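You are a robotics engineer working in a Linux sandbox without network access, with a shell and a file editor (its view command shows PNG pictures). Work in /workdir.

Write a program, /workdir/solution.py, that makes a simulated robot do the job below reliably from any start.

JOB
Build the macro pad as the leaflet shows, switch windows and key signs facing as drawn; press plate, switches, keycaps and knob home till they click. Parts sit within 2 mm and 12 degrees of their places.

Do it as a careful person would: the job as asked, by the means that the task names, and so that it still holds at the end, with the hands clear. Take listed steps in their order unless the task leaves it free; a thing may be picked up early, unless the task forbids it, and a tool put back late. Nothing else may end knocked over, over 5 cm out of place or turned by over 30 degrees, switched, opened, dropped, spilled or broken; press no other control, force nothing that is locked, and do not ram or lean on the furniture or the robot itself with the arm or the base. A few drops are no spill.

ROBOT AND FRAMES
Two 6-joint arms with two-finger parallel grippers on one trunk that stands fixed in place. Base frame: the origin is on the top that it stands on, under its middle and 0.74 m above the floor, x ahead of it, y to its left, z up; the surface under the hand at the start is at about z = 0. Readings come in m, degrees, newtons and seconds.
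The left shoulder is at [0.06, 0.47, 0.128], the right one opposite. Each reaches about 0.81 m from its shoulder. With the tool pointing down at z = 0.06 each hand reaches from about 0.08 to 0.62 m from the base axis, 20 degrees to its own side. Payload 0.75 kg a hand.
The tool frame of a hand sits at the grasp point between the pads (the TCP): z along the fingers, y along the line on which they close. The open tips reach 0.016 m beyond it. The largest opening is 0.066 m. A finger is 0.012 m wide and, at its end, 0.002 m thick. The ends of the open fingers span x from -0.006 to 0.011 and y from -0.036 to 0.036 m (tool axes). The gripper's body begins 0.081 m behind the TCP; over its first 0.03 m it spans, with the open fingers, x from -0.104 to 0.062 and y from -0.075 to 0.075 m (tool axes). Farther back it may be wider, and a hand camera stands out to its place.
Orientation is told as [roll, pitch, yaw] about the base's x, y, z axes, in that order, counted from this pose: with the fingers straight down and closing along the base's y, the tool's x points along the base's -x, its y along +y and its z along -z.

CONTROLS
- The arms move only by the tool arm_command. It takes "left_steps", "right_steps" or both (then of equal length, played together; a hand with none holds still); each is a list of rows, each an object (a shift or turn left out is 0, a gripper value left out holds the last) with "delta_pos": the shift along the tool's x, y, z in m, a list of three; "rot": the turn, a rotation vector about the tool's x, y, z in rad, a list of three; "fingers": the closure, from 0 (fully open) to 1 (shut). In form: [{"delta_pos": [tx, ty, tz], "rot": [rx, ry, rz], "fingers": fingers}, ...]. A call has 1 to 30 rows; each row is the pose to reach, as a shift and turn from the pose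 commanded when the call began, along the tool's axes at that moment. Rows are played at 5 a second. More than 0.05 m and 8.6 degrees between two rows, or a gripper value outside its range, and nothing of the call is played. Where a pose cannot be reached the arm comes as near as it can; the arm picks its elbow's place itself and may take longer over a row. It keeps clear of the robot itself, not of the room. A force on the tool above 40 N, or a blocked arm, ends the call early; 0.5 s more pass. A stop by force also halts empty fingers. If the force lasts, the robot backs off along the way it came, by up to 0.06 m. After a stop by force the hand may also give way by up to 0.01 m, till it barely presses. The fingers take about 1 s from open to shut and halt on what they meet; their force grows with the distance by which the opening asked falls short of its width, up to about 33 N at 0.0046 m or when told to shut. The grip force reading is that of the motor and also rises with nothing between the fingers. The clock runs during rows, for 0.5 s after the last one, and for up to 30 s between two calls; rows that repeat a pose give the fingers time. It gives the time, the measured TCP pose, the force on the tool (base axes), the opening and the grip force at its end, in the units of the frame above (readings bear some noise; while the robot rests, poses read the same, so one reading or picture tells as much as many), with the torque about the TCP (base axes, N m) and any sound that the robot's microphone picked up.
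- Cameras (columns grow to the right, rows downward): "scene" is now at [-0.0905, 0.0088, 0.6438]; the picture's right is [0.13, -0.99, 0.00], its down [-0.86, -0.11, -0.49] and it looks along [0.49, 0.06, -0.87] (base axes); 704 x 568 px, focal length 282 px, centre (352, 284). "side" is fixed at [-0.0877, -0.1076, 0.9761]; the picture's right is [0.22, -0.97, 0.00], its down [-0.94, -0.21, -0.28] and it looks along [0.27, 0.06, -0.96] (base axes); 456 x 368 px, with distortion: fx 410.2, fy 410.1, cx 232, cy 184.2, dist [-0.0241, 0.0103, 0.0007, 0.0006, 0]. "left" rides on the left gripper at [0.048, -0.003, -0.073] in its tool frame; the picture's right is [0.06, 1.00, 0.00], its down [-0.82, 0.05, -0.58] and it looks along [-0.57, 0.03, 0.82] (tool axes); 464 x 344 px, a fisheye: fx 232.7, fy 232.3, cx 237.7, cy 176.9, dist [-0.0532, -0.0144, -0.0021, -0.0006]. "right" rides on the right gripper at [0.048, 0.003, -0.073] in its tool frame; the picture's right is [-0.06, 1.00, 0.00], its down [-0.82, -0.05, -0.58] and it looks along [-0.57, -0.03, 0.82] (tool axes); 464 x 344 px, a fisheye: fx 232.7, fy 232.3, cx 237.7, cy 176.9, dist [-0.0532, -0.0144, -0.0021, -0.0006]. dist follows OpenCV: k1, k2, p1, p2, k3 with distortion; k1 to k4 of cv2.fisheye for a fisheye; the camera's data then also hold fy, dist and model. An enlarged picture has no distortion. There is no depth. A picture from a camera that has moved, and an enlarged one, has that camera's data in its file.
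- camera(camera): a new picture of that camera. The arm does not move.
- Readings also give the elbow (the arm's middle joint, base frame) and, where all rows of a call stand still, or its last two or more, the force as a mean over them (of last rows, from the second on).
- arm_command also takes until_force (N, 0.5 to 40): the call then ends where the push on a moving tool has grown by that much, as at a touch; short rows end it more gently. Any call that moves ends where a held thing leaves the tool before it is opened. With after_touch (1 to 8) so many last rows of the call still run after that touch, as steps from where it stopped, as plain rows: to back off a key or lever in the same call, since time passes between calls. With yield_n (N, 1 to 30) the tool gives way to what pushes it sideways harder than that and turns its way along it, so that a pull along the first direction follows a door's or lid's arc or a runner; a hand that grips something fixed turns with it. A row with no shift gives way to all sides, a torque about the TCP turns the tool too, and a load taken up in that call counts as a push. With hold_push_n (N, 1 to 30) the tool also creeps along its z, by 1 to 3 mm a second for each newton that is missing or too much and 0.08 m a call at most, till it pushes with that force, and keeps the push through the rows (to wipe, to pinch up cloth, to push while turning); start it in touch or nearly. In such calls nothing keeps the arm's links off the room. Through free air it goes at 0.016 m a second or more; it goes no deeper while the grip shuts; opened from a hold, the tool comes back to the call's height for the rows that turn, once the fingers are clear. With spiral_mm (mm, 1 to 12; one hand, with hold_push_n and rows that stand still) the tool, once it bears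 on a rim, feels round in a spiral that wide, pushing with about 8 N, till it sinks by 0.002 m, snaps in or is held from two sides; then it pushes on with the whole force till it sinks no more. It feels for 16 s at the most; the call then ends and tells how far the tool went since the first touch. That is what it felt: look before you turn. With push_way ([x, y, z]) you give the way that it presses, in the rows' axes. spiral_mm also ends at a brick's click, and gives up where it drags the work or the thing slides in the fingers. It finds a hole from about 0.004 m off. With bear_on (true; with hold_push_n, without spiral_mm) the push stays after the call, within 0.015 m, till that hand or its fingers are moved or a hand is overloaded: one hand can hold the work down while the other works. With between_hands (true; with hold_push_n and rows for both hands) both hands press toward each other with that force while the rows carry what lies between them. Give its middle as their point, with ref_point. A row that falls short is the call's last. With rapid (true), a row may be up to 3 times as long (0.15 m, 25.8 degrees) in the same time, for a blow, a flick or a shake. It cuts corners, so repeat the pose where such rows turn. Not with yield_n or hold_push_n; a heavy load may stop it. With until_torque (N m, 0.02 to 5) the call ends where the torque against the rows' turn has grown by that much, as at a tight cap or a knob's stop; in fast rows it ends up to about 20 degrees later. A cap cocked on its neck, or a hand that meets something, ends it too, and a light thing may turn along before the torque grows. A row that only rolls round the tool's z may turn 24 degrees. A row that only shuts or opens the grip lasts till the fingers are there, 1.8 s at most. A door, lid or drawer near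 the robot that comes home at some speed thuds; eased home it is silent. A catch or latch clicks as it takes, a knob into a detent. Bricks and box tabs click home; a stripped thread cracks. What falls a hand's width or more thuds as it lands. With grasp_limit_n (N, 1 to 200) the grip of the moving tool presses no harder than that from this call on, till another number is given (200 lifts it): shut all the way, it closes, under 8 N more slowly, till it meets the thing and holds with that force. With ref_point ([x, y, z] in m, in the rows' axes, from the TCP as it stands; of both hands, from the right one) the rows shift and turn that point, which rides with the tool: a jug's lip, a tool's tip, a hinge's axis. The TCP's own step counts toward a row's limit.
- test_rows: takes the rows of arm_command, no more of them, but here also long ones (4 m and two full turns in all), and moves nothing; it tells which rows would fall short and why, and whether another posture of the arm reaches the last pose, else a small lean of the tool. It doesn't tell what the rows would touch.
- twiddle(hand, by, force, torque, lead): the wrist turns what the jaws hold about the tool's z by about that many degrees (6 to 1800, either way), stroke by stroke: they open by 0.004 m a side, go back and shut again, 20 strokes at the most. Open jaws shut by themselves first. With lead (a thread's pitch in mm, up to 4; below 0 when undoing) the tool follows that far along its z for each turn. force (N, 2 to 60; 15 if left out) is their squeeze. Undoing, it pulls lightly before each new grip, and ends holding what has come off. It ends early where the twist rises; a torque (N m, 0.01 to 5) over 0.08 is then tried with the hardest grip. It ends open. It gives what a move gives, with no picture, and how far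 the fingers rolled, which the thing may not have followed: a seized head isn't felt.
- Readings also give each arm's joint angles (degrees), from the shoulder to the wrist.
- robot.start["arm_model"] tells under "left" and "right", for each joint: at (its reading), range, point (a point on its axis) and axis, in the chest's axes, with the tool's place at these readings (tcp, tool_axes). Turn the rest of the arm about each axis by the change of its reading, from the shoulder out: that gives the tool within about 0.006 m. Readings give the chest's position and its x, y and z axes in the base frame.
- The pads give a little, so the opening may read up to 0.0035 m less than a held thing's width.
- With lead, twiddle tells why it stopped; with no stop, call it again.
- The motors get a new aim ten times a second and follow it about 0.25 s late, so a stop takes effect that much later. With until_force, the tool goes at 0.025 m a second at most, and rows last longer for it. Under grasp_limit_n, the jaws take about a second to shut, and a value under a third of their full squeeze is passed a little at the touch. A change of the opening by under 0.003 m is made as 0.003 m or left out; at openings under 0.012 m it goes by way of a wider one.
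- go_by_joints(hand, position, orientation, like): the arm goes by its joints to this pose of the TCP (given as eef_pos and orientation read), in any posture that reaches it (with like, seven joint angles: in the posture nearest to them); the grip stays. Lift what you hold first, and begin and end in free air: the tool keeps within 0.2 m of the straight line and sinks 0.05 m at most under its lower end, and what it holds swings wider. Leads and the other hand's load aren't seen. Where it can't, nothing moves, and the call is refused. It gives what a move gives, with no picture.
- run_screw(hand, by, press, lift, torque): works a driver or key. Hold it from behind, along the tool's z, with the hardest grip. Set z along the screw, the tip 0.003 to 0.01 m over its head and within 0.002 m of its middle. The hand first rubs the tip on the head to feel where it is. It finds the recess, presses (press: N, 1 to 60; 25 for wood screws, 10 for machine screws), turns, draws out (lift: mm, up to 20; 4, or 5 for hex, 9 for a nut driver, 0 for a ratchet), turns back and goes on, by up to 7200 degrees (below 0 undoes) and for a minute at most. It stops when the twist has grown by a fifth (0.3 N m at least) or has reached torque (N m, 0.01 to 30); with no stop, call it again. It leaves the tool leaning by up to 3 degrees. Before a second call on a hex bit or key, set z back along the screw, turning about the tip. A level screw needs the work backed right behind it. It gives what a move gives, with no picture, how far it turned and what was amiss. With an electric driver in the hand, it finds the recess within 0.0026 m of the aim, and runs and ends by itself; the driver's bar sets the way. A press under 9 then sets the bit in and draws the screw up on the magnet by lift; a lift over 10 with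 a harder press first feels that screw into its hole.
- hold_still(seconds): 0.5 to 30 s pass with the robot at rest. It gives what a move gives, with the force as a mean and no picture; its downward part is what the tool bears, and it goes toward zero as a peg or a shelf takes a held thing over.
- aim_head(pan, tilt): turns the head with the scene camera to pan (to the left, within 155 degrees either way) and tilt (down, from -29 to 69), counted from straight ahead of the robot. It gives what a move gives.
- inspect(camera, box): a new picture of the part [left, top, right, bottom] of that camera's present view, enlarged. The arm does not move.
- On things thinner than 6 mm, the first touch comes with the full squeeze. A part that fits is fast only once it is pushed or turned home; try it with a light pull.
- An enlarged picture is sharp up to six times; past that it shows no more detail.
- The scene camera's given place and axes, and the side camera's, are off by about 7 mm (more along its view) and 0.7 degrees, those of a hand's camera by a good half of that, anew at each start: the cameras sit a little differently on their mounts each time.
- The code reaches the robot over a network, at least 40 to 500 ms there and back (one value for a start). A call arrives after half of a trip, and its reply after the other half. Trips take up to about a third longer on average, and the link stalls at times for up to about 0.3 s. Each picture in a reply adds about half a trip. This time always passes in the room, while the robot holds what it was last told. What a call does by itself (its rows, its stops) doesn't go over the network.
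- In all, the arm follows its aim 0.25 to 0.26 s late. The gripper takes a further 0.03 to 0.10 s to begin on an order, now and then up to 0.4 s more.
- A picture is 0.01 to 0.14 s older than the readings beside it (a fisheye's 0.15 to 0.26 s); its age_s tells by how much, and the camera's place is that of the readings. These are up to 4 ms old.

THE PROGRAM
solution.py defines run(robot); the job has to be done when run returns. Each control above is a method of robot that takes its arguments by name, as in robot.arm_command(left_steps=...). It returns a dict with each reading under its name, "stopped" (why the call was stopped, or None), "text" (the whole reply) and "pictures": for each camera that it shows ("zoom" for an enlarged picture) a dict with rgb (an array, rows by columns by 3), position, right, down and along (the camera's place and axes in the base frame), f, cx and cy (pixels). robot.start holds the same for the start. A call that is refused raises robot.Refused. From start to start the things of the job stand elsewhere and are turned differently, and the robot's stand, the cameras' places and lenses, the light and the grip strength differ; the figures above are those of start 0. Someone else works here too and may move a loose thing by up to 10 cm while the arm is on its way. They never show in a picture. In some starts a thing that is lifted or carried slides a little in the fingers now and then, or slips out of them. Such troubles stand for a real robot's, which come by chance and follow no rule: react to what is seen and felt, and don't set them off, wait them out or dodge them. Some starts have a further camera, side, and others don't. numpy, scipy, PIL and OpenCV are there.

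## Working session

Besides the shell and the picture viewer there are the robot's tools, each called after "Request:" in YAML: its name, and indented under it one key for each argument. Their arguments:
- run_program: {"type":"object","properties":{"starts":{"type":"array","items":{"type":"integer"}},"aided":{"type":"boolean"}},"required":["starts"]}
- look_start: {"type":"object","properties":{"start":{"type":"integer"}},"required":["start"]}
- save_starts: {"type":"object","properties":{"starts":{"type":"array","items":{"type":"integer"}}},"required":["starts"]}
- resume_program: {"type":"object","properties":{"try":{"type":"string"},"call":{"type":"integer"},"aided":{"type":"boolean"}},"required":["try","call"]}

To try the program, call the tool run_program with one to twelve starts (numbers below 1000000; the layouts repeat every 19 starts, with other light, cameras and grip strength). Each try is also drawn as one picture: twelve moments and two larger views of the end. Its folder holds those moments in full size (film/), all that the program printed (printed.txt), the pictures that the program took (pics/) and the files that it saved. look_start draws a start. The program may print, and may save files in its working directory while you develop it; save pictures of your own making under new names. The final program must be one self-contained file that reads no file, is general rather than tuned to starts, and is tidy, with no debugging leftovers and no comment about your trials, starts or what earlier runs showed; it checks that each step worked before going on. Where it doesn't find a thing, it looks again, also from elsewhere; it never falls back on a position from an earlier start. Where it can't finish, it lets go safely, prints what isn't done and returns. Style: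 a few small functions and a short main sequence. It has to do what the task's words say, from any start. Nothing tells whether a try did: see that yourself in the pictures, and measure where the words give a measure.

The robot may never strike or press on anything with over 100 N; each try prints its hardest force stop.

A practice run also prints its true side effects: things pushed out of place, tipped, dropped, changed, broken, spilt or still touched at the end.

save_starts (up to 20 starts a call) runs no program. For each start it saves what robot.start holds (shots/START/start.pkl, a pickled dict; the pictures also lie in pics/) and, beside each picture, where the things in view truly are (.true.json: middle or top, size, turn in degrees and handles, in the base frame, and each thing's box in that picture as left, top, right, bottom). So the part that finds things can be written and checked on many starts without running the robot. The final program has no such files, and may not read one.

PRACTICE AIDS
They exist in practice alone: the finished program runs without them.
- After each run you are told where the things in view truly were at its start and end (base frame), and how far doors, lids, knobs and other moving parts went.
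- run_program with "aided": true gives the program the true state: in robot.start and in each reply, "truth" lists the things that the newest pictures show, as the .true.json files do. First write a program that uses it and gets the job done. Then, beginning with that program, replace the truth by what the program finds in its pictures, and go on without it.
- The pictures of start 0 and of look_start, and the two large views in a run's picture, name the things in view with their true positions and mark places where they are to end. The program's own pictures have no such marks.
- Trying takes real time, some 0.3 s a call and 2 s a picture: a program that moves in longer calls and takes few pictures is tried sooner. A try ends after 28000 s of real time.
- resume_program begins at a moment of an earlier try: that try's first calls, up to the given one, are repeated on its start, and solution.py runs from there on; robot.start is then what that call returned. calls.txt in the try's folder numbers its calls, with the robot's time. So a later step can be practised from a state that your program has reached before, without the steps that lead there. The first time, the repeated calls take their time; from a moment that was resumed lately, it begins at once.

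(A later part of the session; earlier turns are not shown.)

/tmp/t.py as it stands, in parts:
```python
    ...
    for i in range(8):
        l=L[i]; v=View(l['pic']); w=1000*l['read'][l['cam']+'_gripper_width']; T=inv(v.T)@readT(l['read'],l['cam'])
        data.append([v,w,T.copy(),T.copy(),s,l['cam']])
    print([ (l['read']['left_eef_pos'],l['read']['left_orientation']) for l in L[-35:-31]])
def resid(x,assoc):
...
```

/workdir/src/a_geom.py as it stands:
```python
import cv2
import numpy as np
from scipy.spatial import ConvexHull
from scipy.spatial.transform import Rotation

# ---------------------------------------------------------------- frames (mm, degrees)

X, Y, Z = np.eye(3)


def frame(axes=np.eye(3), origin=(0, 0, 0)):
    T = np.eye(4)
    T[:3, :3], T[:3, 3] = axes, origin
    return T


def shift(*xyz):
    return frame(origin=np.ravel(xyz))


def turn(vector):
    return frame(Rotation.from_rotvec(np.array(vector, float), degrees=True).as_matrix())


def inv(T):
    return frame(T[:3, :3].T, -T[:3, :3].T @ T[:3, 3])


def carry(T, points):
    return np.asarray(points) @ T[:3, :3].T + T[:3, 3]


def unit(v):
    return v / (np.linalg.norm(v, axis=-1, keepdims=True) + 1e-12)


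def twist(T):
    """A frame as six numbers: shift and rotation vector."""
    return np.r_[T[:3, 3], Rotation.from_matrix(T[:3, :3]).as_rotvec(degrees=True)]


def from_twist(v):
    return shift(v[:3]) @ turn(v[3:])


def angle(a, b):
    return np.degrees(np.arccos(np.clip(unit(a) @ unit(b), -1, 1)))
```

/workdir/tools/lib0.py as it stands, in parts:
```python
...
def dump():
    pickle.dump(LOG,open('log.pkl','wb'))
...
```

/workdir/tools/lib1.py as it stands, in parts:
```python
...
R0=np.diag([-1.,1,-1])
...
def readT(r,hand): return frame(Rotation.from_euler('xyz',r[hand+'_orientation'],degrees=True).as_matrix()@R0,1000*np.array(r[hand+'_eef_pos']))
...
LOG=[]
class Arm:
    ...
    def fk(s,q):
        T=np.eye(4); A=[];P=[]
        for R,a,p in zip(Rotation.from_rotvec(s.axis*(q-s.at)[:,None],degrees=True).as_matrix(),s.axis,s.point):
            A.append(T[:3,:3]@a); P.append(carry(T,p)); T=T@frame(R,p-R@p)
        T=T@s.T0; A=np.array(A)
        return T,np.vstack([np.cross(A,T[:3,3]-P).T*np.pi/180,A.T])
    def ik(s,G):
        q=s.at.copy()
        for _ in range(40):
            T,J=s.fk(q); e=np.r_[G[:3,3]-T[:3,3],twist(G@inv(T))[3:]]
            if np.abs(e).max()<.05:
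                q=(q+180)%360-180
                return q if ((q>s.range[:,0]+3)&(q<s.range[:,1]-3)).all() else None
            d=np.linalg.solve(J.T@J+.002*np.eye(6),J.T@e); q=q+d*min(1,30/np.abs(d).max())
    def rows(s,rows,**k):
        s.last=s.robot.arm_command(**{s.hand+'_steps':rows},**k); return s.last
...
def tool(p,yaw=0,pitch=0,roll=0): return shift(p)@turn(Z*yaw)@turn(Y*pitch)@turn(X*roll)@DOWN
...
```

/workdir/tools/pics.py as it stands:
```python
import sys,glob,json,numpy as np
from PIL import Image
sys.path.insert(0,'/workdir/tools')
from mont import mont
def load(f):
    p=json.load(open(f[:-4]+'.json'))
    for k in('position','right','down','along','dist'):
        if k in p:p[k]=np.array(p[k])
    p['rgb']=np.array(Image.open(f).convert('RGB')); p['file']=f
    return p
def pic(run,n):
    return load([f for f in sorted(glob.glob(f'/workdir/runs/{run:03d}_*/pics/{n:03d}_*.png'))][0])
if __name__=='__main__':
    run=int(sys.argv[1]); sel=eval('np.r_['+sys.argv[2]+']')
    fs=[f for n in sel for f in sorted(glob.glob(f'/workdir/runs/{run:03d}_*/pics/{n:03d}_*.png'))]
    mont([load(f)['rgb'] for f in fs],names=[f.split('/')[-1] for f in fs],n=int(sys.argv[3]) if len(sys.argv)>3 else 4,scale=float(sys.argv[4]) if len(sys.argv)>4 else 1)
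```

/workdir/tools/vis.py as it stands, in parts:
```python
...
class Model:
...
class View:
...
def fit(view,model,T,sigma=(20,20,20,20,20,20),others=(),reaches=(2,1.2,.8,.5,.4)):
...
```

Request:
run_program:
  starts: [1,3,12]
  aided: true

```text
start 1: the program ran to its end; ended at 134 s after 147 calls; force stops 0; side effects: none; picture: runs/009_start1/film.png
truly, at the start (base frame, m): green circuit board middle [0.178, 0.251, 0.02], turned -161.0 degrees; brass switch plate middle [0.35, 0.245, 0.018], turned -90.0 degrees; red pad switch middle [0.361, 0.052, 0.019], turned -53.0 degrees; red pad switch middle [0.434, 0.133, 0.009], turned -47.0 degrees; red pad switch middle [0.41, -0.068, 0.019], turned -98.0 degrees; red pad switch middle [0.405, -0.308, 0.008], turned 7.0 degrees; blue pad switch middle [0.41, -0.105, 0.019], turned 162.0 degrees; blue pad switch middle [0.334, -0.063, 0.019], turned 62.0 degrees; blue pad switch middle [0.378, -0.043, 0.019], turned 152.0 degrees; blue pad switch middle [0.321, -0.172, 0.017], turned -10.0 degrees; white pad keycap middle [0.222, 0.097, 0.016], turned -90.0 degrees; green pad keycap middle [0.17, -0.143, 0.006], turned -78.0 degrees; teal pad keycap middle [0.162, -0.286, 0.006], turned -145.0 degrees; purple pad keycap middle [0.122, -0.094, 0.006], turned -178.0 degrees; red pad keycap middle [0.301, -0.298, 0.006], turned -131.0 degrees; yellow pad keycap middle [0.21, -0.19, 0.016], turned -159.0 degrees
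truly, at the end (base frame, m): green circuit board middle [0.178, 0.251, 0.02], turned -161.0 degrees; brass switch plate middle [0.35, 0.245, 0.018], turned -90.0 degrees; red pad switch middle [0.361, 0.052, 0.019], turned -53.0 degrees; red pad switch middle [0.434, 0.133, 0.009], turned -47.0 degrees; red pad switch middle [0.41, -0.068, 0.019], turned -98.0 degrees; red pad switch middle [0.405, -0.308, 0.008], turned 7.0 degrees; blue pad switch middle [0.41, -0.105, 0.019], turned 162.0 degrees; blue pad switch middle [0.334, -0.063, 0.019], turned 62.0 degrees; blue pad switch middle [0.378, -0.043, 0.019], turned 152.0 degrees; blue pad switch middle [0.321, -0.172, 0.017], turned -10.0 degrees; white pad keycap middle [0.222, 0.097, 0.016], turned -90.0 degrees; green pad keycap middle [0.17, -0.143, 0.006], turned -78.0 degrees; teal pad keycap middle [0.162, -0.286, 0.006], turned -145.0 degrees; purple pad keycap middle [0.122, -0.094, 0.006], turned -178.0 degrees; red pad keycap middle [0.301, -0.298, 0.006], turned -131.0 degrees; yellow pad keycap middle [0.21, -0.19, 0.016], turned -159.0 degrees
no ik 140 0 0
no ik 140 0 -25

start 3: the program ran to its end; ended at 139 s after 145 calls; force stops 0; side effects: none; picture: runs/009_start3/film.png
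truly, at the start (base frame, m): green circuit board middle [0.145, 0.184, 0.021], turned -174.0 degrees; brass switch plate middle [0.3, 0.195, 0.018], turned -90.0 degrees; red pad switch middle [0.383, 0.008, 0.009], turned 61.0 degrees; red pad switch middle [0.364, -0.111, 0.019], turned -164.0 degrees; red pad switch middle [0.417, -0.157, 0.008], turned 151.0 degrees; red pad switch middle [0.38, -0.292, 0.009], turned 179.0 degrees; blue pad switch middle [0.316, -0.13, 0.019], turned -90.0 degrees; blue pad switch middle [0.331, 0.036, 0.019], turned 50.0 degrees; blue pad switch middle [0.316, -0.039, 0.019], turned 141.0 degrees; blue pad switch middle [0.268, -0.235, 0.019], turned 2.0 degrees; white pad keycap middle [0.145, -0.162, 0.016], turned -19.0 degrees; green pad keycap middle [0.225, -0.185, 0.016], turned -153.0 degrees; teal pad keycap middle [0.107, -0.267, 0.006], turned -90.0 degrees; purple pad keycap middle [0.109, -0.115, 0.006], turned -135.0 degrees; red pad keycap middle [0.224, -0.258, 0.016], turned 144.0 degrees; yellow pad keycap middle [-0.005, -0.074, 0.006], turned 40.0 degrees
truly, at the end (base frame, m): green circuit board middle [0.145, 0.184, 0.021], turned -174.0 degrees; brass switch plate middle [0.3, 0.195, 0.018], turned -90.0 degrees; red pad switch middle [0.383, 0.008, 0.009], turned 61.0 degrees; red pad switch middle [0.364, -0.111, 0.019], turned -164.0 degrees; red pad switch middle [0.417, -0.157, 0.008], turned 151.0 degrees; red pad switch middle [0.38, -0.292, 0.009], turned 179.0 degrees; blue pad switch middle [0.316, -0.13, 0.019], turned -90.0 degrees; blue pad switch middle [0.331, 0.036, 0.019], turned 50.0 degrees; blue pad switch middle [0.316, -0.039, 0.019], turned 141.0 degrees; blue pad switch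 middle [0.268, -0.235, 0.019], turned 2.0 degrees; white pad keycap middle [0.145, -0.162, 0.016], turned -19.0 degrees; green pad keycap middle [0.225, -0.185, 0.016], turned -153.0 degrees; teal pad keycap middle [0.107, -0.267, 0.006], turned -90.0 degrees; purple pad keycap middle [0.109, -0.115, 0.006], turned -135.0 degrees; red pad keycap middle [0.224, -0.258, 0.016], turned 144.0 degrees; yellow pad keycap middle [-0.005, -0.074, 0.006], turned 40.0 degrees
no ik 90 -25 10
no ik 140 0 0
no ik 140 0 -25

start 12: the program ran to its end; ended at 112 s after 147 calls; force stops 0; side effects: none; picture: runs/009_start12/film.png
truly, at the start (base frame, m): green circuit board middle [0.202, 0.242, 0.021], turned 116.0 degrees; brass switch plate middle [0.35, 0.195, 0.018], turned -90.0 degrees; red pad switch middle [0.438, 0.092, 0.007], turned 3.0 degrees; red pad switch middle [0.417, -0.055, 0.019], turned -17.0 degrees; red pad switch middle [0.349, 0.037, 0.019], turned -155.0 degrees; red pad switch middle [0.455, -0.287, 0.007], turned -178.0 degrees; blue pad switch middle [0.357, -0.064, 0.019], turned 139.0 degrees; blue pad switch middle [0.344, -0.03, 0.019], turned -114.0 degrees; blue pad switch middle [0.435, 0.034, 0.009], turned -173.0 degrees; blue pad switch middle [0.361, -0.285, 0.019], turned -33.0 degrees; white pad keycap middle [0.228, -0.124, 0.016], turned 88.0 degrees; green pad keycap middle [0.214, -0.029, 0.016], turned -61.0 degrees; teal pad keycap middle [0.142, -0.325, 0.006], turned -120.0 degrees; purple pad keycap middle [0.203, 0.131, 0.016], turned -44.0 degrees; red pad keycap middle [0.183, -0.277, 0.012], turned -42.0 degrees; yellow pad keycap middle [0.192, -0.196, 0.016], turned 122.0 degrees
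truly, at the end (base frame, m): green circuit board middle [0.202, 0.242, 0.021], turned 116.0 degrees; brass switch plate middle [0.35, 0.195, 0.018], turned -90.0 degrees; red pad switch middle [0.438, 0.092, 0.007], turned 3.0 degrees; red pad switch middle [0.417, -0.055, 0.019], turned -17.0 degrees; red pad switch middle [0.349, 0.037, 0.019], turned -155.0 degrees; red pad switch middle [0.455, -0.287, 0.007], turned -178.0 degrees; blue pad switch middle [0.357, -0.064, 0.019], turned 139.0 degrees; blue pad switch middle [0.344, -0.03, 0.019], turned -114.0 degrees; blue pad switch middle [0.435, 0.034, 0.009], turned -173.0 degrees; blue pad switch middle [0.361, -0.285, 0.019], turned -33.0 degrees; white pad keycap middle [0.228, -0.124, 0.016], turned 88.0 degrees; green pad keycap middle [0.214, -0.029, 0.016], turned -61.0 degrees; teal pad keycap middle [0.142, -0.325, 0.006], turned -120.0 degrees; purple pad keycap middle [0.203, 0.131, 0.016], turned -44.0 degrees; red pad keycap middle [0.183, -0.277, 0.012], turned -42.0 degrees; yellow pad keycap middle [0.192, -0.196, 0.016], turned 122.0 degrees
no ik 140 0 0
no ik 140 0 -25
```

```bash
cd /workdir; python3 - <<'E'
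s=open('/tmp/t.py').read()
s=s.replace("008_","009_").replace("T=inv(v.T)@readT(l['read'],l['cam'])","T=inv(l['mount'])").replace("    print([ (l['read']","    if 0:print([ (l['read']")
open('/tmp/t.py','w').write(s)
E
export OMP_NUM_THREADS=1; time python3 /tmp/t.py
```

```text
5 1.22 {'xa': np.float64(4.83), 'xb': np.float64(-4170.26), 'th': np.float64(2.2), 'sa': np.float64(8.46), 'sb': np.float64(16.73), 'toe': np.float64(4.61), 'out': np.float64(19.25)}
4 0.41 {'xa': np.float64(5.05), 'xb': np.float64(-4096.93), 'th': np.float64(2.0), 'sa': np.float64(7.59), 'sb': np.float64(13.07), 'toe': np.float64(3.71), 'out': np.float64(19.98)}
3 0.36 {'xa': np.float64(5.07), 'xb': np.float64(-4094.63), 'th': np.float64(1.64), 'sa': np.float64(7.37), 'sb': np.float64(13.24), 'toe': np.float64(3.7), 'out': np.float64(20.74)}
2 0.35 {'xa': np.float64(5.08), 'xb': np.float64(24568.58), 'th': np.float64(1.6), 'sa': np.float64(7.35), 'sb': np.float64(13.22), 'toe': np.float64(3.69), 'out': np.float64(20.8)}
1 0.33 {'xa': np.float64(5.07), 'xb': np.float64(98274.38), 'th': np.float64(1.61), 'sa': np.float64(7.33), 'sb': np.float64(13.25), 'toe': np.float64(3.69), 'out': np.float64(20.85)}
1 0.33 {'xa': np.float64(5.07), 'xb': np.float64(-0.0), 'th': np.float64(1.61), 'sa': np.float64(7.33), 'sb': np.float64(13.25), 'toe': np.float64(3.69), 'out': np.float64(20.85)}
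0.5 0.3 {'xa': np.float64(5.06), 'xb': np.float64(30.47), 'th': np.float64(1.64), 'sa': np.float64(7.31), 'sb': np.float64(13.32), 'toe': np.float64(3.7), 'out': np.float64(20.9)}
0.5 0.3 {'xa': np.float64(5.07), 'xb': np.float64(-271.48), 'th': np.float64(1.64), 'sa': np.float64(7.32), 'sb': np.float64(13.33), 'toe': np.float64(3.7), 'out': np.float64(20.89)}
[[ 3.89 -1.84  6.72  0.05  0.02  0.05]
 [ 7.13 -2.66  1.79 -0.31 -0.25 -0.55]
 [ 1.44  0.64  0.44 -0.   -0.03  0.3 ]
 [ 4.12 -2.66  3.74 -0.56  0.34 -0.03]
 [ 3.61  3.16 -0.69 -0.09  0.    0.01]
 [ 4.66 -0.61 -3.21 -0.09 -0.02 -0.13]]
[66.1, 39.9, 20.1, 9.9, 66.1, 39.9, 20.1, 9.9]
real	0m6.265s
user	0m5.667s
sys	0m0.186s
```

```bash
cd /workdir; cat >> tools/vis.py <<'E'
KEYS=19.05*np.array([(-3.25,-.5),(-2.25,-.5),(-1.25,-.5),(-.25,-.5),(1.25,-.5),(2.25,-.5),(3.25,-.5),(2.25,.5)])
def slab(x0,x1,y0,y1,z0,z1): return [(x,y,z) for x in(x0,x1) for y in(y0,y1) for z in(z0,z1)]
def plate(h=7.15,t=1.5,W=78,D=25):
    xs=[-W,*(KEYS[:7,:1]+[-h,h]).ravel(),W]; a,b=-9.525-h,-9.525+h
    S=[(-W,W,-D,a),(-W,W,b,-b),(-W,W,-a,D),(-W,42.86-h,-b,-a),(42.86+h,W,-b,-a)]+[(x0,x1,a,b) for x0,x1 in zip(xs[::2],xs[1::2])]
    return Model([('brass',slab(*s,-t,0)) for s in S],step=2)
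def fingers(w):
    return Model([('dark',[(x,s*(w/2+y),0) for x in(-5.07,5.07) for y in(0,1.64)]+[(x,s*(w/2+y),-40) for x in(-18.4,12.4) for y in(3.7,20.9)]) for s in(-1,1)],step=.7)
E
cat > /tmp/t2.py <<'E'
exec(open('tools/vis.py').read())
import pickle
np.set_printoptions(precision=1,suppress=True,linewidth=200)
M=plate(); F=fingers(66); OUT={}
for s,P in((1,(350,245,18.5)),(3,(300,195,18.5)),(12,(350,195,18.5))):
    L=pickle.load(open(f'runs/009_start{s}/log.pkl','rb')); W=shift(P)@turn(Z*-90)
    v=View(L[0]['pic']); tip,q,_,_=fit(v,F,inv(L[0]['mount'])@shift(4,0,17),sigma=(5,5,5,.3,.3,.3),reaches=(6,4,2,1,.5)); rows=[]
    for l in L[8:]:
        v=View(l['pic']); T=inv(v.T)@W
        T,q,r,w=fit(v,M,T,others=[(F,tip)],reaches=(8,8,6,4,3,2,1,.7))
        cam=W@inv(T); rd=readT(l['read'],'left')
        rows.append(dict(name=l['name'],q=np.array(l['read']['left_joint angles'])[[0,1,3,4,5,6]],cam=cam,camread=v.T,read=rd,tip=tip,score=q,F=l['read']['left_ft_force'],mount=l['mount']))
        true=cam@inv(l['mount']); pr=v.T@inv(l['mount'])
        if s==1 and (l['name'][0]=='p'): print(f"{l['name']:18s}{q:.2f}",rows[-1]['q'],'err pos',true[:3,3]-pr[:3,3],'rot',twist(true@inv(pr))[3:],'pic-read',pr[:3,3]-rd[:3,3])
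    OUT[s]=rows
    if s in(1,3):
      st=[r for r in rows if r['name'][0]=='s']; o=st[0]
      for r in st: print(f"{r['name']:20s}{r['score']:.2f} read",(r['read'][:3,3]-o['read'][:3,3]),'picread',((r['camread']@r['tip'])-(o['camread']@o['tip']))[:3,3],'true',((r['cam']@r['tip'])-(o['cam']@o['tip']))[:3,3],twist(r['cam']@inv(o['cam']))[3:])
pickle.dump(OUT,open('/tmp/arm.pkl','wb'))
E
export OMP_NUM_THREADS=1; time python3 /tmp/t2.py
```

```text
pose -90 0 0      0.78 [ 32.8   5.5 114.7  -0.4  60.3 -56.8] err pos [ 3.1 -0.8  5.8] rot [ 0.4 -0.8 -1.7] pic-read [ 0.1 -0.7 -0.1]
pose -90 0 -25    0.78 [ 16.3   0.6 125.7  31.2  51.4 -93.7] err pos [0.4 2.6 3.8] rot [ 1.1 -1.4 -1.7] pic-read [-0.4 -1.2  0.2]
pose -90 25 10    0.42 [ 50.   -2.3 129.2 -34.3  48.6 -19.5] err pos [ -6.2  -4.8 -12.1] rot [  0.3 -14.4  -1.9] pic-read [ 0.4 -0.3 -0.1]
pose -90 -25 10   0.80 [ 29.9  24.9  89.8   3.7  91.3 -58.5] err pos [ 5.2 -0.7  3.7] rot [ 0.6 -1.  -1.5] pic-read [-0.1 -0.9 -0.5]
pose -45 0 0      0.86 [ 36.8   3.6 118.    0.6  59.4  -8.7] err pos [ 1.8 -0.3  5.9] rot [ 0.5 -1.7 -1.7] pic-read [ 0.1 -0.1 -0.3]
pose -45 0 -25    0.86 [ 33.8 -13.4 140.6   9.9  28.2 -19. ] err pos [-1.6  0.7  5.3] rot [ 0.9 -1.6 -1.7] pic-read [ 0.5 -0.2  0.6]
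pose -45 25 10    0.88 [ 53.8  10.  112.8 -24.4  72.1  17.4] err pos [ 1.  -4.3  7. ] rot [ 0.  -1.5 -2. ] pic-read [ 0.7 -0.7  0.1]
pose -45 -25 10   0.76 [ 23.1  15.  105.5  19.1  78.8 -26.7] err pos [4.1 3.4 2.3] rot [ 0.8 -1.  -1.7] pic-read [ 0.  -1.1 -0.1]
pose 0 0 0        0.82 [ 41.7   4.7 116.6   0.8  59.3  41. ] err pos [1.  0.1 5.9] rot [ 0.5 -1.5 -1.6] pic-read [-0.   0.1 -0.2]
pose 0 0 -25      0.76 [ 56.3  -5.2 132.3 -31.2  43.2  78. ] err pos [-1.  -2.8  7.8] rot [ 0.3 -0.6 -2. ] pic-read [-0.1  0.3 -0.3]
pose 0 25 10      0.85 [49.  21.1 95.5 -9.8 87.8 48.9] err pos [ 1.8 -2.3  4.3] rot [ 0.6 -2.7 -1.5] pic-read [ 0.1 -0.6 -0.1]
pose 0 -25 10     0.83 [ 23.    3.8 122.7  32.   58.    6.9] err pos [0.1 4.9 2.9] rot [ 1.2 -1.3 -1.6] pic-read [-0.3 -0.7  0. ]
pose 45 0 0       0.86 [ 43.9   7.1 111.9   0.2  60.1  89. ] err pos [-0.9 -0.5  5.3] rot [ 0.7 -2.  -1.5] pic-read [0.2 0.1 0.2]
pose 45 0 -25     0.86 [ 59.5  11.9 109.7 -26.3  67.2 116.7] err pos [-2.3 -4.9  6.5] rot [ 0.1 -1.5 -1.8] pic-read [0.3 0.6 0.4]
pose 45 25 10     0.76 [39.7 27.9 84.8  6.3 92.9 81.5] err pos [2.7 0.  3.4] rot [ 0.8 -1.7 -1.4] pic-read [-0.1 -0.7  0.3]
pose 45 -25 10    0.85 [ 35.3  -4.7 133.   26.5  32.2  62.1] err pos [-2.9  1.8  4.3] rot [ 1.  -1.7 -1.7] pic-read [-0.6  0.3 -0.3]
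pose 90 0 0       0.77 [ 42.1  12.  105.2  -0.3  62.1 132.7] err pos [-0.9 -1.7  5.2] rot [ 0.9 -1.5 -1.6] pic-read [-0.4 -0.   0.3]
pose 90 0 -25     0.80 [ 51.4  27.2  85.5 -14.8  87.3 144.4] err pos [-1.3 -5.1  5.8] rot [ 0.6 -2.1 -1.5] pic-read [-0.1  0.   0.6]
pose 90 25 10     0.81 [ 30.3  25.4  88.9  20.1  83.2 112.7] err pos [1.7 1.1 3.4] rot [ 1.  -0.7 -1.3] pic-read [-0.7  0.1 -0.2]
pose 90 -25 10    0.90 [ 50.1  -0.9 128.  -23.6  32.8 160.5] err pos [-5.2 -3.5  5.4] rot [ 0.6 -1.9 -1.7] pic-read [ 0.   0.4 -0.2]
pose 140 25 10    0.84 [ 22.3  12.8 108.3  30.9  60.7 143.1] err pos [-1.   1.9  3.6] rot [ 1.  -0.9 -1.4] pic-read [-0.5 -0.3  0.2]
pose 140 -25 10   0.86 [  53.8   12.8  109.3  -32.1   58.8 -146.6] err pos [-2.4 -7.2  4.9] rot [ 1.  -0.9 -1.8] pic-read [-0.6 -0.1  0.1]
step [0. 0. 0.]     0.77 read [0. 0. 0.] picread [0. 0. 0.] true [0. 0. 0.] [0. 0. 0.]
step [1. 0. 0.]     0.77 read [ 0.   0.5 -1. ] picread [-0.1  0.4 -1.1] true [-0.2  0.3 -1.1] [0.1 0.1 0. ]
step [1. 0. 0.]     0.77 read [ 0.3  1.  -1.8] picread [ 0.1  1.  -2.4] true [ 0.2  1.1 -1.9] [0.2 0.3 0.1]
step [1. 0. 0.]     0.77 read [ 0.6  1.6 -3. ] picread [ 0.4  1.4 -2.9] true [ 0.3  1.5 -3. ] [0.3 0.3 0.1]
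step [1. 0. 0.]     0.77 read [ 1.2  2.2 -4.1] picread [ 1.1  2.6 -4. ] true [ 1.   2.4 -4. ] [0.4 0.5 0.2]
step [1. 0. 0.]     0.78 read [ 1.8  2.1 -3.7] picread [ 1.5  2.1 -4. ] true [ 1.6  2.1 -4. ] [0.4 0.5 0.1]
step [-1. -0. -0.]  0.78 read [ 2.   2.  -3.6] picread [ 1.8  2.  -3.8] true [ 1.9  2.  -3.9] [0.4 0.4 0.1]
step [-1. -0. -0.]  0.76 read [ 2.2  1.9 -3.5] picread [ 2.   1.9 -3.8] true [ 2.   1.9 -3.8] [0.3 0.3 0.1]
step [-1. -0. -0.]  0.78 read [ 2.3  1.9 -3.5] picread [ 2.   1.8 -3.7] true [ 2.1  1.9 -3.8] [0.3 0.4 0.1]
step [-1. -0. -0.]  0.77 read [ 2.3  1.9 -3.5] picread [ 2.   1.8 -3.7] true [ 2.1  1.9 -3.8] [0.3 0.4 0.1]
step [-1. -0. -0.]  0.77 read [ 1.8  1.4 -3.7] picread [ 1.5  1.3 -3.9] true [ 1.8  1.4 -3.8] [0.3 0.6 0.2]
step [-1. -0. -0.]  0.77 read [ 0.4  1.  -4.5] picread [ 0.3  0.9 -4.4] true [ 0.3  0.9 -4.4] [0.4 0.6 0.1]
step [-1. -0. -0.]  0.77 read [-1.3  0.4 -5. ] picread [-1.4  0.5 -4.8] true [-1.4  0.6 -5. ] [0.5 0.5 0.1]
step [0. 0. 0.]     0.77 read [-1.4  0.5 -5.1] picread [-1.5  0.6 -4.9] true [-1.4  0.6 -5.1] [0.5 0.8 0.1]
step [0. 1. 0.]     0.77 read [-1.4  0.7 -5.5] picread [-1.8  0.8 -5.7] true [-1.9  0.8 -5.6] [0.5 0.6 0.1]
step [0. 1. 0.]     0.76 read [-1.8  2.  -6.2] picread [-2.1  1.9 -6.7] true [-2.2  2.  -6.6] [0.6 0.7 0.1]
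step [0. 1. 0.]     0.77 read [-1.4  3.2 -6.8] picread [-1.6  3.4 -6.6] true [-1.5  3.2 -6.7] [0.6 0.7 0.1]
step [0. 1. 0.]     0.77 read [-1.1  4.  -6.7] picread [-1.3  4.  -6.8] true [-1.4  3.9 -6.6] [0.6 0.6 0.1]
step [0. 1. 0.]     0.77 read [-0.9  4.5 -6.7] picread [-1.3  4.8 -6.8] true [-1.1  4.7 -6.7] [0.6 0.8 0.1]
step [-0. -1. -0.]  0.77 read [-1.1  4.7 -6.7] picread [-1.4  5.  -6.8] true [-1.3  4.8 -6.7] [0.6 0.8 0.1]
step [-0. -1. -0.]  0.78 read [-1.2  4.8 -6.7] picread [-1.5  5.  -6.7] true [-1.4  4.9 -6.6] [0.6 0.7 0.1]
step [-0. -1. -0.]  0.77 read [-2.   4.  -6.4] picread [-2.3  3.8 -6.6] true [-2.   4.1 -6.5] [0.7 0.8 0.1]
step [-0. -1. -0.]  0.77 read [-2.6  2.9 -6.4] picread [-2.9  3.1 -6.6] true [-2.8  2.9 -6.4] [0.7 0.8 0. ]
step [-0. -1. -0.]  0.76 read [-3.   2.6 -6.3] picread [-3.2  2.8 -6.4] true [-3.1  2.6 -6.2] [0.7 0.9 0.1]
step [-0. -1. -0.]  0.76 read [-3.1  1.7 -5.6] picread [-3.5  1.9 -5.8] true [-3.1  1.9 -5.8] [0.7 1.3 0. ]
step [-0. -1. -0.]  0.76 read [-3.3  1.2 -5.5] picread [-3.9  1.1 -5.4] true [-3.6  1.1 -5.5] [0.7 0.9 0.1]
step [0. 0. 0.]     0.76 read [-3.1  1.  -5.3] picread [-3.6  0.9 -5.3] true [-3.4  0.9 -5.3] [0.6 0.8 0.1]
step [0. 0. 1.]     0.77 read [-3.   0.8 -5.1] picread [-3.5  0.8 -5.1] true [-3.   0.8 -5.2] [0.6 1.1 0. ]
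step [0. 0. 1.]     0.76 read [-3.2  1.  -5. ] picread [-3.6  1.1 -5.1] true [-3.3  1.  -4.9] [0.7 1.3 0. ]
step [0. 0. 1.]     0.77 read [-3.7  1.3 -4.7] picread [-4.2  1.3 -4.7] true [-4.   1.3 -4.6] [0.8 1.1 0.1]
step [0. 0. 1.]     0.75 read [-3.5  1.2 -4.5] picread [-4.   1.2 -4.3] true [-3.3  1.2 -4.3] [0.8 1.7 0. ]
step [0. 0. 1.]     0.76 read [-4.   1.5 -3.9] picread [-4.6  1.6 -4.1] true [-4.3  1.5 -4.1] [0.9 1.2 0.1]
step [-0. -0. -1.]  0.77 read [-3.8  1.3 -3.6] picread [-4.4  1.5 -3.9] true [-4.1  1.4 -3.8] [0.9 1.1 0.1]
step [-0. -0. -1.]  0.76 read [-3.5  1.1 -3.4] picread [-4.   1.2 -3.8] true [-3.6  1.2 -3.6] [0.8 1.3 0. ]
step [-0. -0. -1.]  0.76 read [-3.   0.7 -3.6] picread [-3.5  1.1 -3.5] true [-3.2  0.8 -3.5] [0.7 0.9 0. ]
step [-0. -0. -1.]  0.76 read [-2.6  0.3 -3.6] picread [-2.9  0.4 -3.5] true [-2.4  0.4 -3.5] [0.7 1.3 0. ]
step [-0. -0. -1.]  0.76 read [-2.5  0.3 -3.6] picread [-2.9  0.3 -3.5] true [-2.7  0.3 -3.5] [0.6 0.8 0. ]
step [-0. -0. -1.]  0.77 read [-2.1 -0.3 -3.4] picread [-2.4 -0.1 -3.6] true [-2.2 -0.2 -3.5] [0.5 0.7 0.1]
step [-0. -0. -1.]  0.77 read [-1.6 -0.7 -3.4] picread [-1.6 -0.5 -3.7] true [-1.7 -0.7 -3.6] [0.4 0.5 0.1]
step [0. 0. 0.]     0.73 read [0. 0. 0.] picread [0. 0. 0.] true [0. 0. 0.] [0. 0. 0.]
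step [1. 0. 0.]     0.74 read [ 0.1 -0.3 -0.5] picread [-0.1  0.  -0.4] true [-0.1  0.1 -0.3] [0.1 0.  0. ]
step [1. 0. 0.]     0.74 read [ 0.  -0.2 -0.8] picread [ 0.2  0.1 -1.1] true [-0.2  0.2 -0.7] [0.1 0.  0. ]
step [1. 0. 0.]     0.73 read [ 0.  -0.1 -0.9] picread [ 0.2  0.2 -1.2] true [-0.2  0.3 -0.8] [0.1 0.  0. ]
step [1. 0. 0.]     0.74 read [ 0.7  0.9 -1.3] picread [ 0.9  1.2 -1.5] true [ 0.7  1.2 -1. ] [0.3 0.5 0.1]
step [1. 0. 0.]     0.73 read [ 0.9  1.1 -1.7] picread [ 1.2  1.5 -2. ] true [ 1.   1.5 -1.5] [0.3 0.6 0.1]
step [-1. -0. -0.]  0.73 read [ 1.2  1.2 -1.7] picread [ 1.3  1.5 -1.9] true [ 1.2  1.5 -1.4] [0.3 0.6 0.1]
step [-1. -0. -0.]  0.73 read [ 1.2  1.2 -1.7] picread [ 1.3  1.5 -2. ] true [ 1.2  1.5 -1.5] [0.3 0.5 0.1]
step [-1. -0. -0.]  0.74 read [ 1.1  1.2 -1.8] picread [ 1.2  1.5 -2. ] true [ 1.2  1.5 -1.5] [0.4 0.6 0.1]
step [-1. -0. -0.]  0.74 read [ 0.9  1.1 -1.9] picread [ 0.9  1.5 -2.1] true [ 0.9  1.5 -1.6] [0.4 0.6 0.2]
step [-1. -0. -0.]  0.73 read [ 0.6  1.1 -2. ] picread [ 0.7  1.3 -2.1] true [ 0.5  1.5 -1.8] [0.4 0.5 0.2]
step [-1. -0. -0.]  0.73 read [-0.4  0.6 -2.1] picread [-0.4  0.9 -2.3] true [-0.5  1.  -1.8] [0.4 0.5 0.2]
step [-1. -0. -0.]  0.75 read [-1.7  1.3 -3. ] picread [-1.5  1.7 -3. ] true [-1.7  1.7 -2.5] [0.6 0.7 0.2]
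step [0. 0. 0.]     0.74 read [-1.8  1.4 -3.1] picread [-1.7  1.8 -3.1] true [-1.9  1.9 -2.6] [0.6 0.7 0.2]
step [0. 1. 0.]     0.75 read [-2.5  1.6 -3.5] picread [-2.   2.1 -3.5] true [-2.5  2.1 -2.9] [0.7 0.7 0.2]
step [0. 1. 0.]     0.74 read [-2.9  2.4 -4.4] picread [-2.8  2.8 -4.2] true [-3.1  2.8 -3.8] [0.7 0.7 0.2]
step [0. 1. 0.]     0.75 read [-3.9  3.7 -5.1] picread [-3.9  3.8 -4.8] true [-4.2  3.9 -4.5] [0.9 0.8 0.2]
step [0. 1. 0.]     0.76 read [-4.6  4.3 -5.5] picread [-4.4  4.9 -5.5] true [-4.9  4.8 -5. ] [1.  0.8 0.1]
step [0. 1. 0.]     0.76 read [-3.7  5.4 -5.3] picread [-3.8  5.5 -5.2] true [-4.   5.9 -4.6] [0.9 0.8 0. ]
step [-0. -1. -0.]  0.76 read [-3.8  5.5 -5.3] picread [-3.9  5.7 -5.2] true [-4.1  6.  -4.6] [0.9 0.8 0. ]
step [-0. -1. -0.]  0.76 read [-3.8  5.6 -5.2] picread [-3.9  5.7 -5.1] true [-4.1  6.1 -4.6] [0.9 0.8 0. ]
step [-0. -1. -0.]  0.75 read [-3.8  5.6 -5.2] picread [-3.9  5.6 -5.1] true [-4.1  6.  -4.5] [0.9 0.8 0. ]
step [-0. -1. -0.]  0.76 read [-4.2  5.2 -5.1] picread [-4.3  5.5 -4.9] true [-4.6  5.6 -4.3] [0.9 0.7 0.2]
step [-0. -1. -0.]  0.76 read [-4.5  4.9 -5. ] picread [-4.5  5.1 -4.8] true [-4.7  5.2 -4.3] [0.9 0.7 0.2]
step [-0. -1. -0.]  0.76 read [-5.   3.8 -4.7] picread [-5.   4.1 -4.8] true [-5.1  4.2 -4. ] [0.8 0.6 0.2]
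step [-0. -1. -0.]  0.76 read [-4.8  2.5 -4. ] picread [-5.3  2.5 -4. ] true [-5.3  2.9 -3.3] [0.7 0.6 0.3]
step [0. 0. 0.]     0.75 read [-4.8  2.  -3.7] picread [-5.2  2.2 -3.8] true [-5.3  2.3 -3.1] [0.7 0.4 0.3]
step [0. 0. 1.]     0.75 read [-5.2  1.8 -3.4] picread [-5.1  2.3 -3.7] true [-5.4  2.3 -3. ] [0.7 0.4 0.3]
step [0. 0. 1.]     0.75 read [-5.1  1.7 -3.2] picread [-5.   2.1 -3.5] true [-5.2  2.2 -2.8] [0.7 0.5 0.2]
step [0. 0. 1.]     0.75 read [-5.6  2.2 -3. ] picread [-5.3  2.8 -3.1] true [-5.8  2.7 -2.6] [0.8 0.6 0.2]
step [0. 0. 1.]     0.75 read [-6.   2.6 -2.4] picread [-6.   3.2 -2.6] true [-6.4  3.1 -1.9] [1.  0.7 0.3]
step [0. 0. 1.]     0.75 read [-5.9  2.4 -2. ] picread [-5.8  2.9 -2.3] true [-6.3  2.9 -1.6] [1.  0.6 0.2]
step [-0. -0. -1.]  0.74 read [-5.7  2.3 -2. ] picread [-5.7  2.7 -2. ] true [-6.   2.6 -1.2] [1.  0.7 0.3]
step [-0. -0. -1.]  0.74 read [-5.6  2.1 -1.7] picread [-5.3  2.6 -1.4] true [-5.9  2.4 -1.1] [0.9 0.6 0.2]
step [-0. -0. -1.]  0.75 read [-5.4  1.9 -1.5] picread [-5.1  2.3 -1.3] true [-5.7  2.2 -0.9] [0.9 0.6 0.2]
step [-0. -0. -1.]  0.74 read [-5.1  1.2 -1.4] picread [-4.7  1.4 -1.4] true [-5.2  1.7 -0.8] [0.7 0.4 0.2]
step [-0. -0. -1.]  0.75 read [-4.3  0.6 -1.2] picread [-4.3  1.  -1.3] true [-4.6  1.  -0.8] [0.6 0.2 0.2]
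step [-0. -0. -1.]  0.74 read [-3.7  0.5 -1.2] picread [-3.4  0.4 -1.3] true [-3.9  0.6 -0.8] [0.4 0.3 0.2]
step [-0. -0. -1.]  0.73 read [-3.1 -0.5 -1.3] picread [-3.   0.  -1.4] true [-3.4 -0.1 -1. ] [0.2 0.  0.2]
real	0m12.456s
user	0m12.022s
sys	0m0.209s
```

```bash
cd /workdir; cat >> tools/lib1.py <<'E'
def sync(A,p,yaw=0,pitch=0,roll=0):
    G=tool(p,yaw,pitch,roll); rpy=Rotation.from_matrix(G[:3,:3]@R0).as_euler('xyz',degrees=True)
    A.last=A.robot.go_by_joints(hand=A.hand,position=(G[:3,3]/1000).tolist(),orientation=rpy.tolist()); A.cmd=G; return G
def play(A,Gs,fingers=None,**k):
    rows=[]
    for G in Gs:
        v=twist(inv(A.cmd)@G); rows.append({'delta_pos':(v[:3]/1000).tolist(),'rot':np.radians(v[3:]).tolist()})
        if fingers is not None: rows[-1]['fingers']=fingers
    A.rows(rows,**k); A.cmd=Gs[-1]; return A.last
def rec(A,name,**k): LOG.append(dict(name=name,cam=A.hand,cmd=A.cmd.copy(),read={k:v for k,v in A.last.items() if k not in('pictures','truth')},**k))
E
cat > /tmp/e.py <<'E'
def main(robot):
    L=Arm(robot,'left'); R=Arm(robot,'right')
    LOG.append(dict(start={k:v for k,v in robot.start.items()}))
    sync(R,[300,-420,150])
    for A,p,yaw in ((L,[280,80,80],-90),(R,[330,-200,80],0)):
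        G=sync(A,p,yaw); rec(A,'sync'); q0=A.ik(G)
        for t in (1,2,4):
            A.last=robot.hold_still(seconds=t); rec(A,'hold')
        for j in range(6):
            for d in [.5,1,1.5,2,1.6,1.2,.8,.4,0,-.5,-1,-2,-1.6,-1.2,-.8,-.4,0]:
                q=q0.copy(); q[j]+=d; play(A,[G@inv(A.fk(q0)[0])@A.fk(q)[0]]*2); rec(A,'ramp',j=j,d=d)
        if A is L: sync(L,[300,420,150])
E
cat src/a_geom.py tools/lib1.py /tmp/e.py > solution.py
```

```text
(no output)
```

Request:
run_program:
  starts: [1,3,12]

```text
start 1: the program ran to its end; ended at 252 s after 214 calls; force stops 0; side effects: none; picture: runs/010_start1/film.png
truly, at the start (base frame, m): green circuit board middle [0.178, 0.251, 0.02], turned -161.0 degrees; brass switch plate middle [0.35, 0.245, 0.018], turned -90.0 degrees; red pad switch middle [0.361, 0.052, 0.019], turned -53.0 degrees; red pad switch middle [0.434, 0.133, 0.009], turned -47.0 degrees; red pad switch middle [0.41, -0.068, 0.019], turned -98.0 degrees; red pad switch middle [0.405, -0.308, 0.008], turned 7.0 degrees; blue pad switch middle [0.41, -0.105, 0.019], turned 162.0 degrees; blue pad switch middle [0.334, -0.063, 0.019], turned 62.0 degrees; blue pad switch middle [0.378, -0.043, 0.019], turned 152.0 degrees; blue pad switch middle [0.321, -0.172, 0.017], turned -10.0 degrees; white pad keycap middle [0.222, 0.097, 0.016], turned -90.0 degrees; green pad keycap middle [0.17, -0.143, 0.006], turned -78.0 degrees; teal pad keycap middle [0.162, -0.286, 0.006], turned -145.0 degrees; purple pad keycap middle [0.122, -0.094, 0.006], turned -178.0 degrees; red pad keycap middle [0.301, -0.298, 0.006], turned -131.0 degrees; yellow pad keycap middle [0.21, -0.19, 0.016], turned -159.0 degrees
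truly, at the end (base frame, m): green circuit board middle [0.178, 0.251, 0.02], turned -161.0 degrees; brass switch plate middle [0.35, 0.245, 0.018], turned -90.0 degrees; red pad switch middle [0.361, 0.052, 0.019], turned -53.0 degrees; red pad switch middle [0.434, 0.133, 0.009], turned -47.0 degrees; red pad switch middle [0.41, -0.068, 0.019], turned -98.0 degrees; red pad switch middle [0.405, -0.308, 0.008], turned 7.0 degrees; blue pad switch middle [0.41, -0.105, 0.019], turned 162.0 degrees; blue pad switch middle [0.334, -0.063, 0.019], turned 62.0 degrees; blue pad switch middle [0.378, -0.043, 0.019], turned 152.0 degrees; blue pad switch middle [0.321, -0.172, 0.017], turned -10.0 degrees; white pad keycap middle [0.222, 0.097, 0.016], turned -90.0 degrees; green pad keycap middle [0.17, -0.143, 0.006], turned -78.0 degrees; teal pad keycap middle [0.162, -0.286, 0.006], turned -145.0 degrees; purple pad keycap middle [0.122, -0.094, 0.006], turned -178.0 degrees; red pad keycap middle [0.301, -0.298, 0.006], turned -131.0 degrees; yellow pad keycap middle [0.21, -0.19, 0.016], turned -159.0 degrees

start 3: the program ran to its end; ended at 258 s after 214 calls; force stops 0; side effects: none; picture: runs/010_start3/film.png
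truly, at the start (base frame, m): green circuit board middle [0.145, 0.184, 0.021], turned -174.0 degrees; brass switch plate middle [0.3, 0.195, 0.018], turned -90.0 degrees; red pad switch middle [0.383, 0.008, 0.009], turned 61.0 degrees; red pad switch middle [0.364, -0.111, 0.019], turned -164.0 degrees; red pad switch middle [0.417, -0.157, 0.008], turned 151.0 degrees; red pad switch middle [0.38, -0.292, 0.009], turned 179.0 degrees; blue pad switch middle [0.316, -0.13, 0.019], turned -90.0 degrees; blue pad switch middle [0.331, 0.036, 0.019], turned 50.0 degrees; blue pad switch middle [0.316, -0.039, 0.019], turned 141.0 degrees; blue pad switch middle [0.268, -0.235, 0.019], turned 2.0 degrees; white pad keycap middle [0.145, -0.162, 0.016], turned -19.0 degrees; green pad keycap middle [0.225, -0.185, 0.016], turned -153.0 degrees; teal pad keycap middle [0.107, -0.267, 0.006], turned -90.0 degrees; purple pad keycap middle [0.109, -0.115, 0.006], turned -135.0 degrees; red pad keycap middle [0.224, -0.258, 0.016], turned 144.0 degrees; yellow pad keycap middle [-0.005, -0.074, 0.006], turned 40.0 degrees
truly, at the end (base frame, m): green circuit board middle [0.145, 0.184, 0.021], turned -174.0 degrees; brass switch plate middle [0.3, 0.195, 0.018], turned -90.0 degrees; red pad switch middle [0.383, 0.008, 0.009], turned 61.0 degrees; red pad switch middle [0.364, -0.111, 0.019], turned -164.0 degrees; red pad switch middle [0.417, -0.157, 0.008], turned 151.0 degrees; red pad switch middle [0.38, -0.292, 0.009], turned 179.0 degrees; blue pad switch middle [0.316, -0.13, 0.019], turned -90.0 degrees; blue pad switch middle [0.331, 0.036, 0.019], turned 50.0 degrees; blue pad switch middle [0.316, -0.039, 0.019], turned 141.0 degrees; blue pad switch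 middle [0.268, -0.235, 0.019], turned 2.0 degrees; white pad keycap middle [0.145, -0.162, 0.016], turned -19.0 degrees; green pad keycap middle [0.225, -0.185, 0.016], turned -153.0 degrees; teal pad keycap middle [0.107, -0.267, 0.006], turned -90.0 degrees; purple pad keycap middle [0.109, -0.115, 0.006], turned -135.0 degrees; red pad keycap middle [0.224, -0.258, 0.016], turned 144.0 degrees; yellow pad keycap middle [-0.005, -0.074, 0.006], turned 40.0 degrees

start 12: the program ran to its end; ended at 225 s after 214 calls; force stops 0; side effects: none; picture: runs/010_start12/film.png
truly, at the start (base frame, m): green circuit board middle [0.202, 0.242, 0.021], turned 116.0 degrees; brass switch plate middle [0.35, 0.195, 0.018], turned -90.0 degrees; red pad switch middle [0.438, 0.092, 0.007], turned 3.0 degrees; red pad switch middle [0.417, -0.055, 0.019], turned -17.0 degrees; red pad switch middle [0.349, 0.037, 0.019], turned -155.0 degrees; red pad switch middle [0.455, -0.287, 0.007], turned -178.0 degrees; blue pad switch middle [0.357, -0.064, 0.019], turned 139.0 degrees; blue pad switch middle [0.344, -0.03, 0.019], turned -114.0 degrees; blue pad switch middle [0.435, 0.034, 0.009], turned -173.0 degrees; blue pad switch middle [0.361, -0.285, 0.019], turned -33.0 degrees; white pad keycap middle [0.228, -0.124, 0.016], turned 88.0 degrees; green pad keycap middle [0.214, -0.029, 0.016], turned -61.0 degrees; teal pad keycap middle [0.142, -0.325, 0.006], turned -120.0 degrees; purple pad keycap middle [0.203, 0.131, 0.016], turned -44.0 degrees; red pad keycap middle [0.183, -0.277, 0.012], turned -42.0 degrees; yellow pad keycap middle [0.192, -0.196, 0.016], turned 122.0 degrees
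truly, at the end (base frame, m): green circuit board middle [0.202, 0.242, 0.021], turned 116.0 degrees; brass switch plate middle [0.35, 0.195, 0.018], turned -90.0 degrees; red pad switch middle [0.438, 0.092, 0.007], turned 3.0 degrees; red pad switch middle [0.417, -0.055, 0.019], turned -17.0 degrees; red pad switch middle [0.349, 0.037, 0.019], turned -155.0 degrees; red pad switch middle [0.455, -0.287, 0.007], turned -178.0 degrees; blue pad switch middle [0.357, -0.064, 0.019], turned 139.0 degrees; blue pad switch middle [0.344, -0.03, 0.019], turned -114.0 degrees; blue pad switch middle [0.435, 0.034, 0.009], turned -173.0 degrees; blue pad switch middle [0.361, -0.285, 0.019], turned -33.0 degrees; white pad keycap middle [0.228, -0.124, 0.016], turned 88.0 degrees; green pad keycap middle [0.214, -0.029, 0.016], turned -61.0 degrees; teal pad keycap middle [0.142, -0.325, 0.006], turned -120.0 degrees; purple pad keycap middle [0.203, 0.131, 0.016], turned -44.0 degrees; red pad keycap middle [0.183, -0.277, 0.012], turned -42.0 degrees; yellow pad keycap middle [0.192, -0.196, 0.016], turned 122.0 degrees
```

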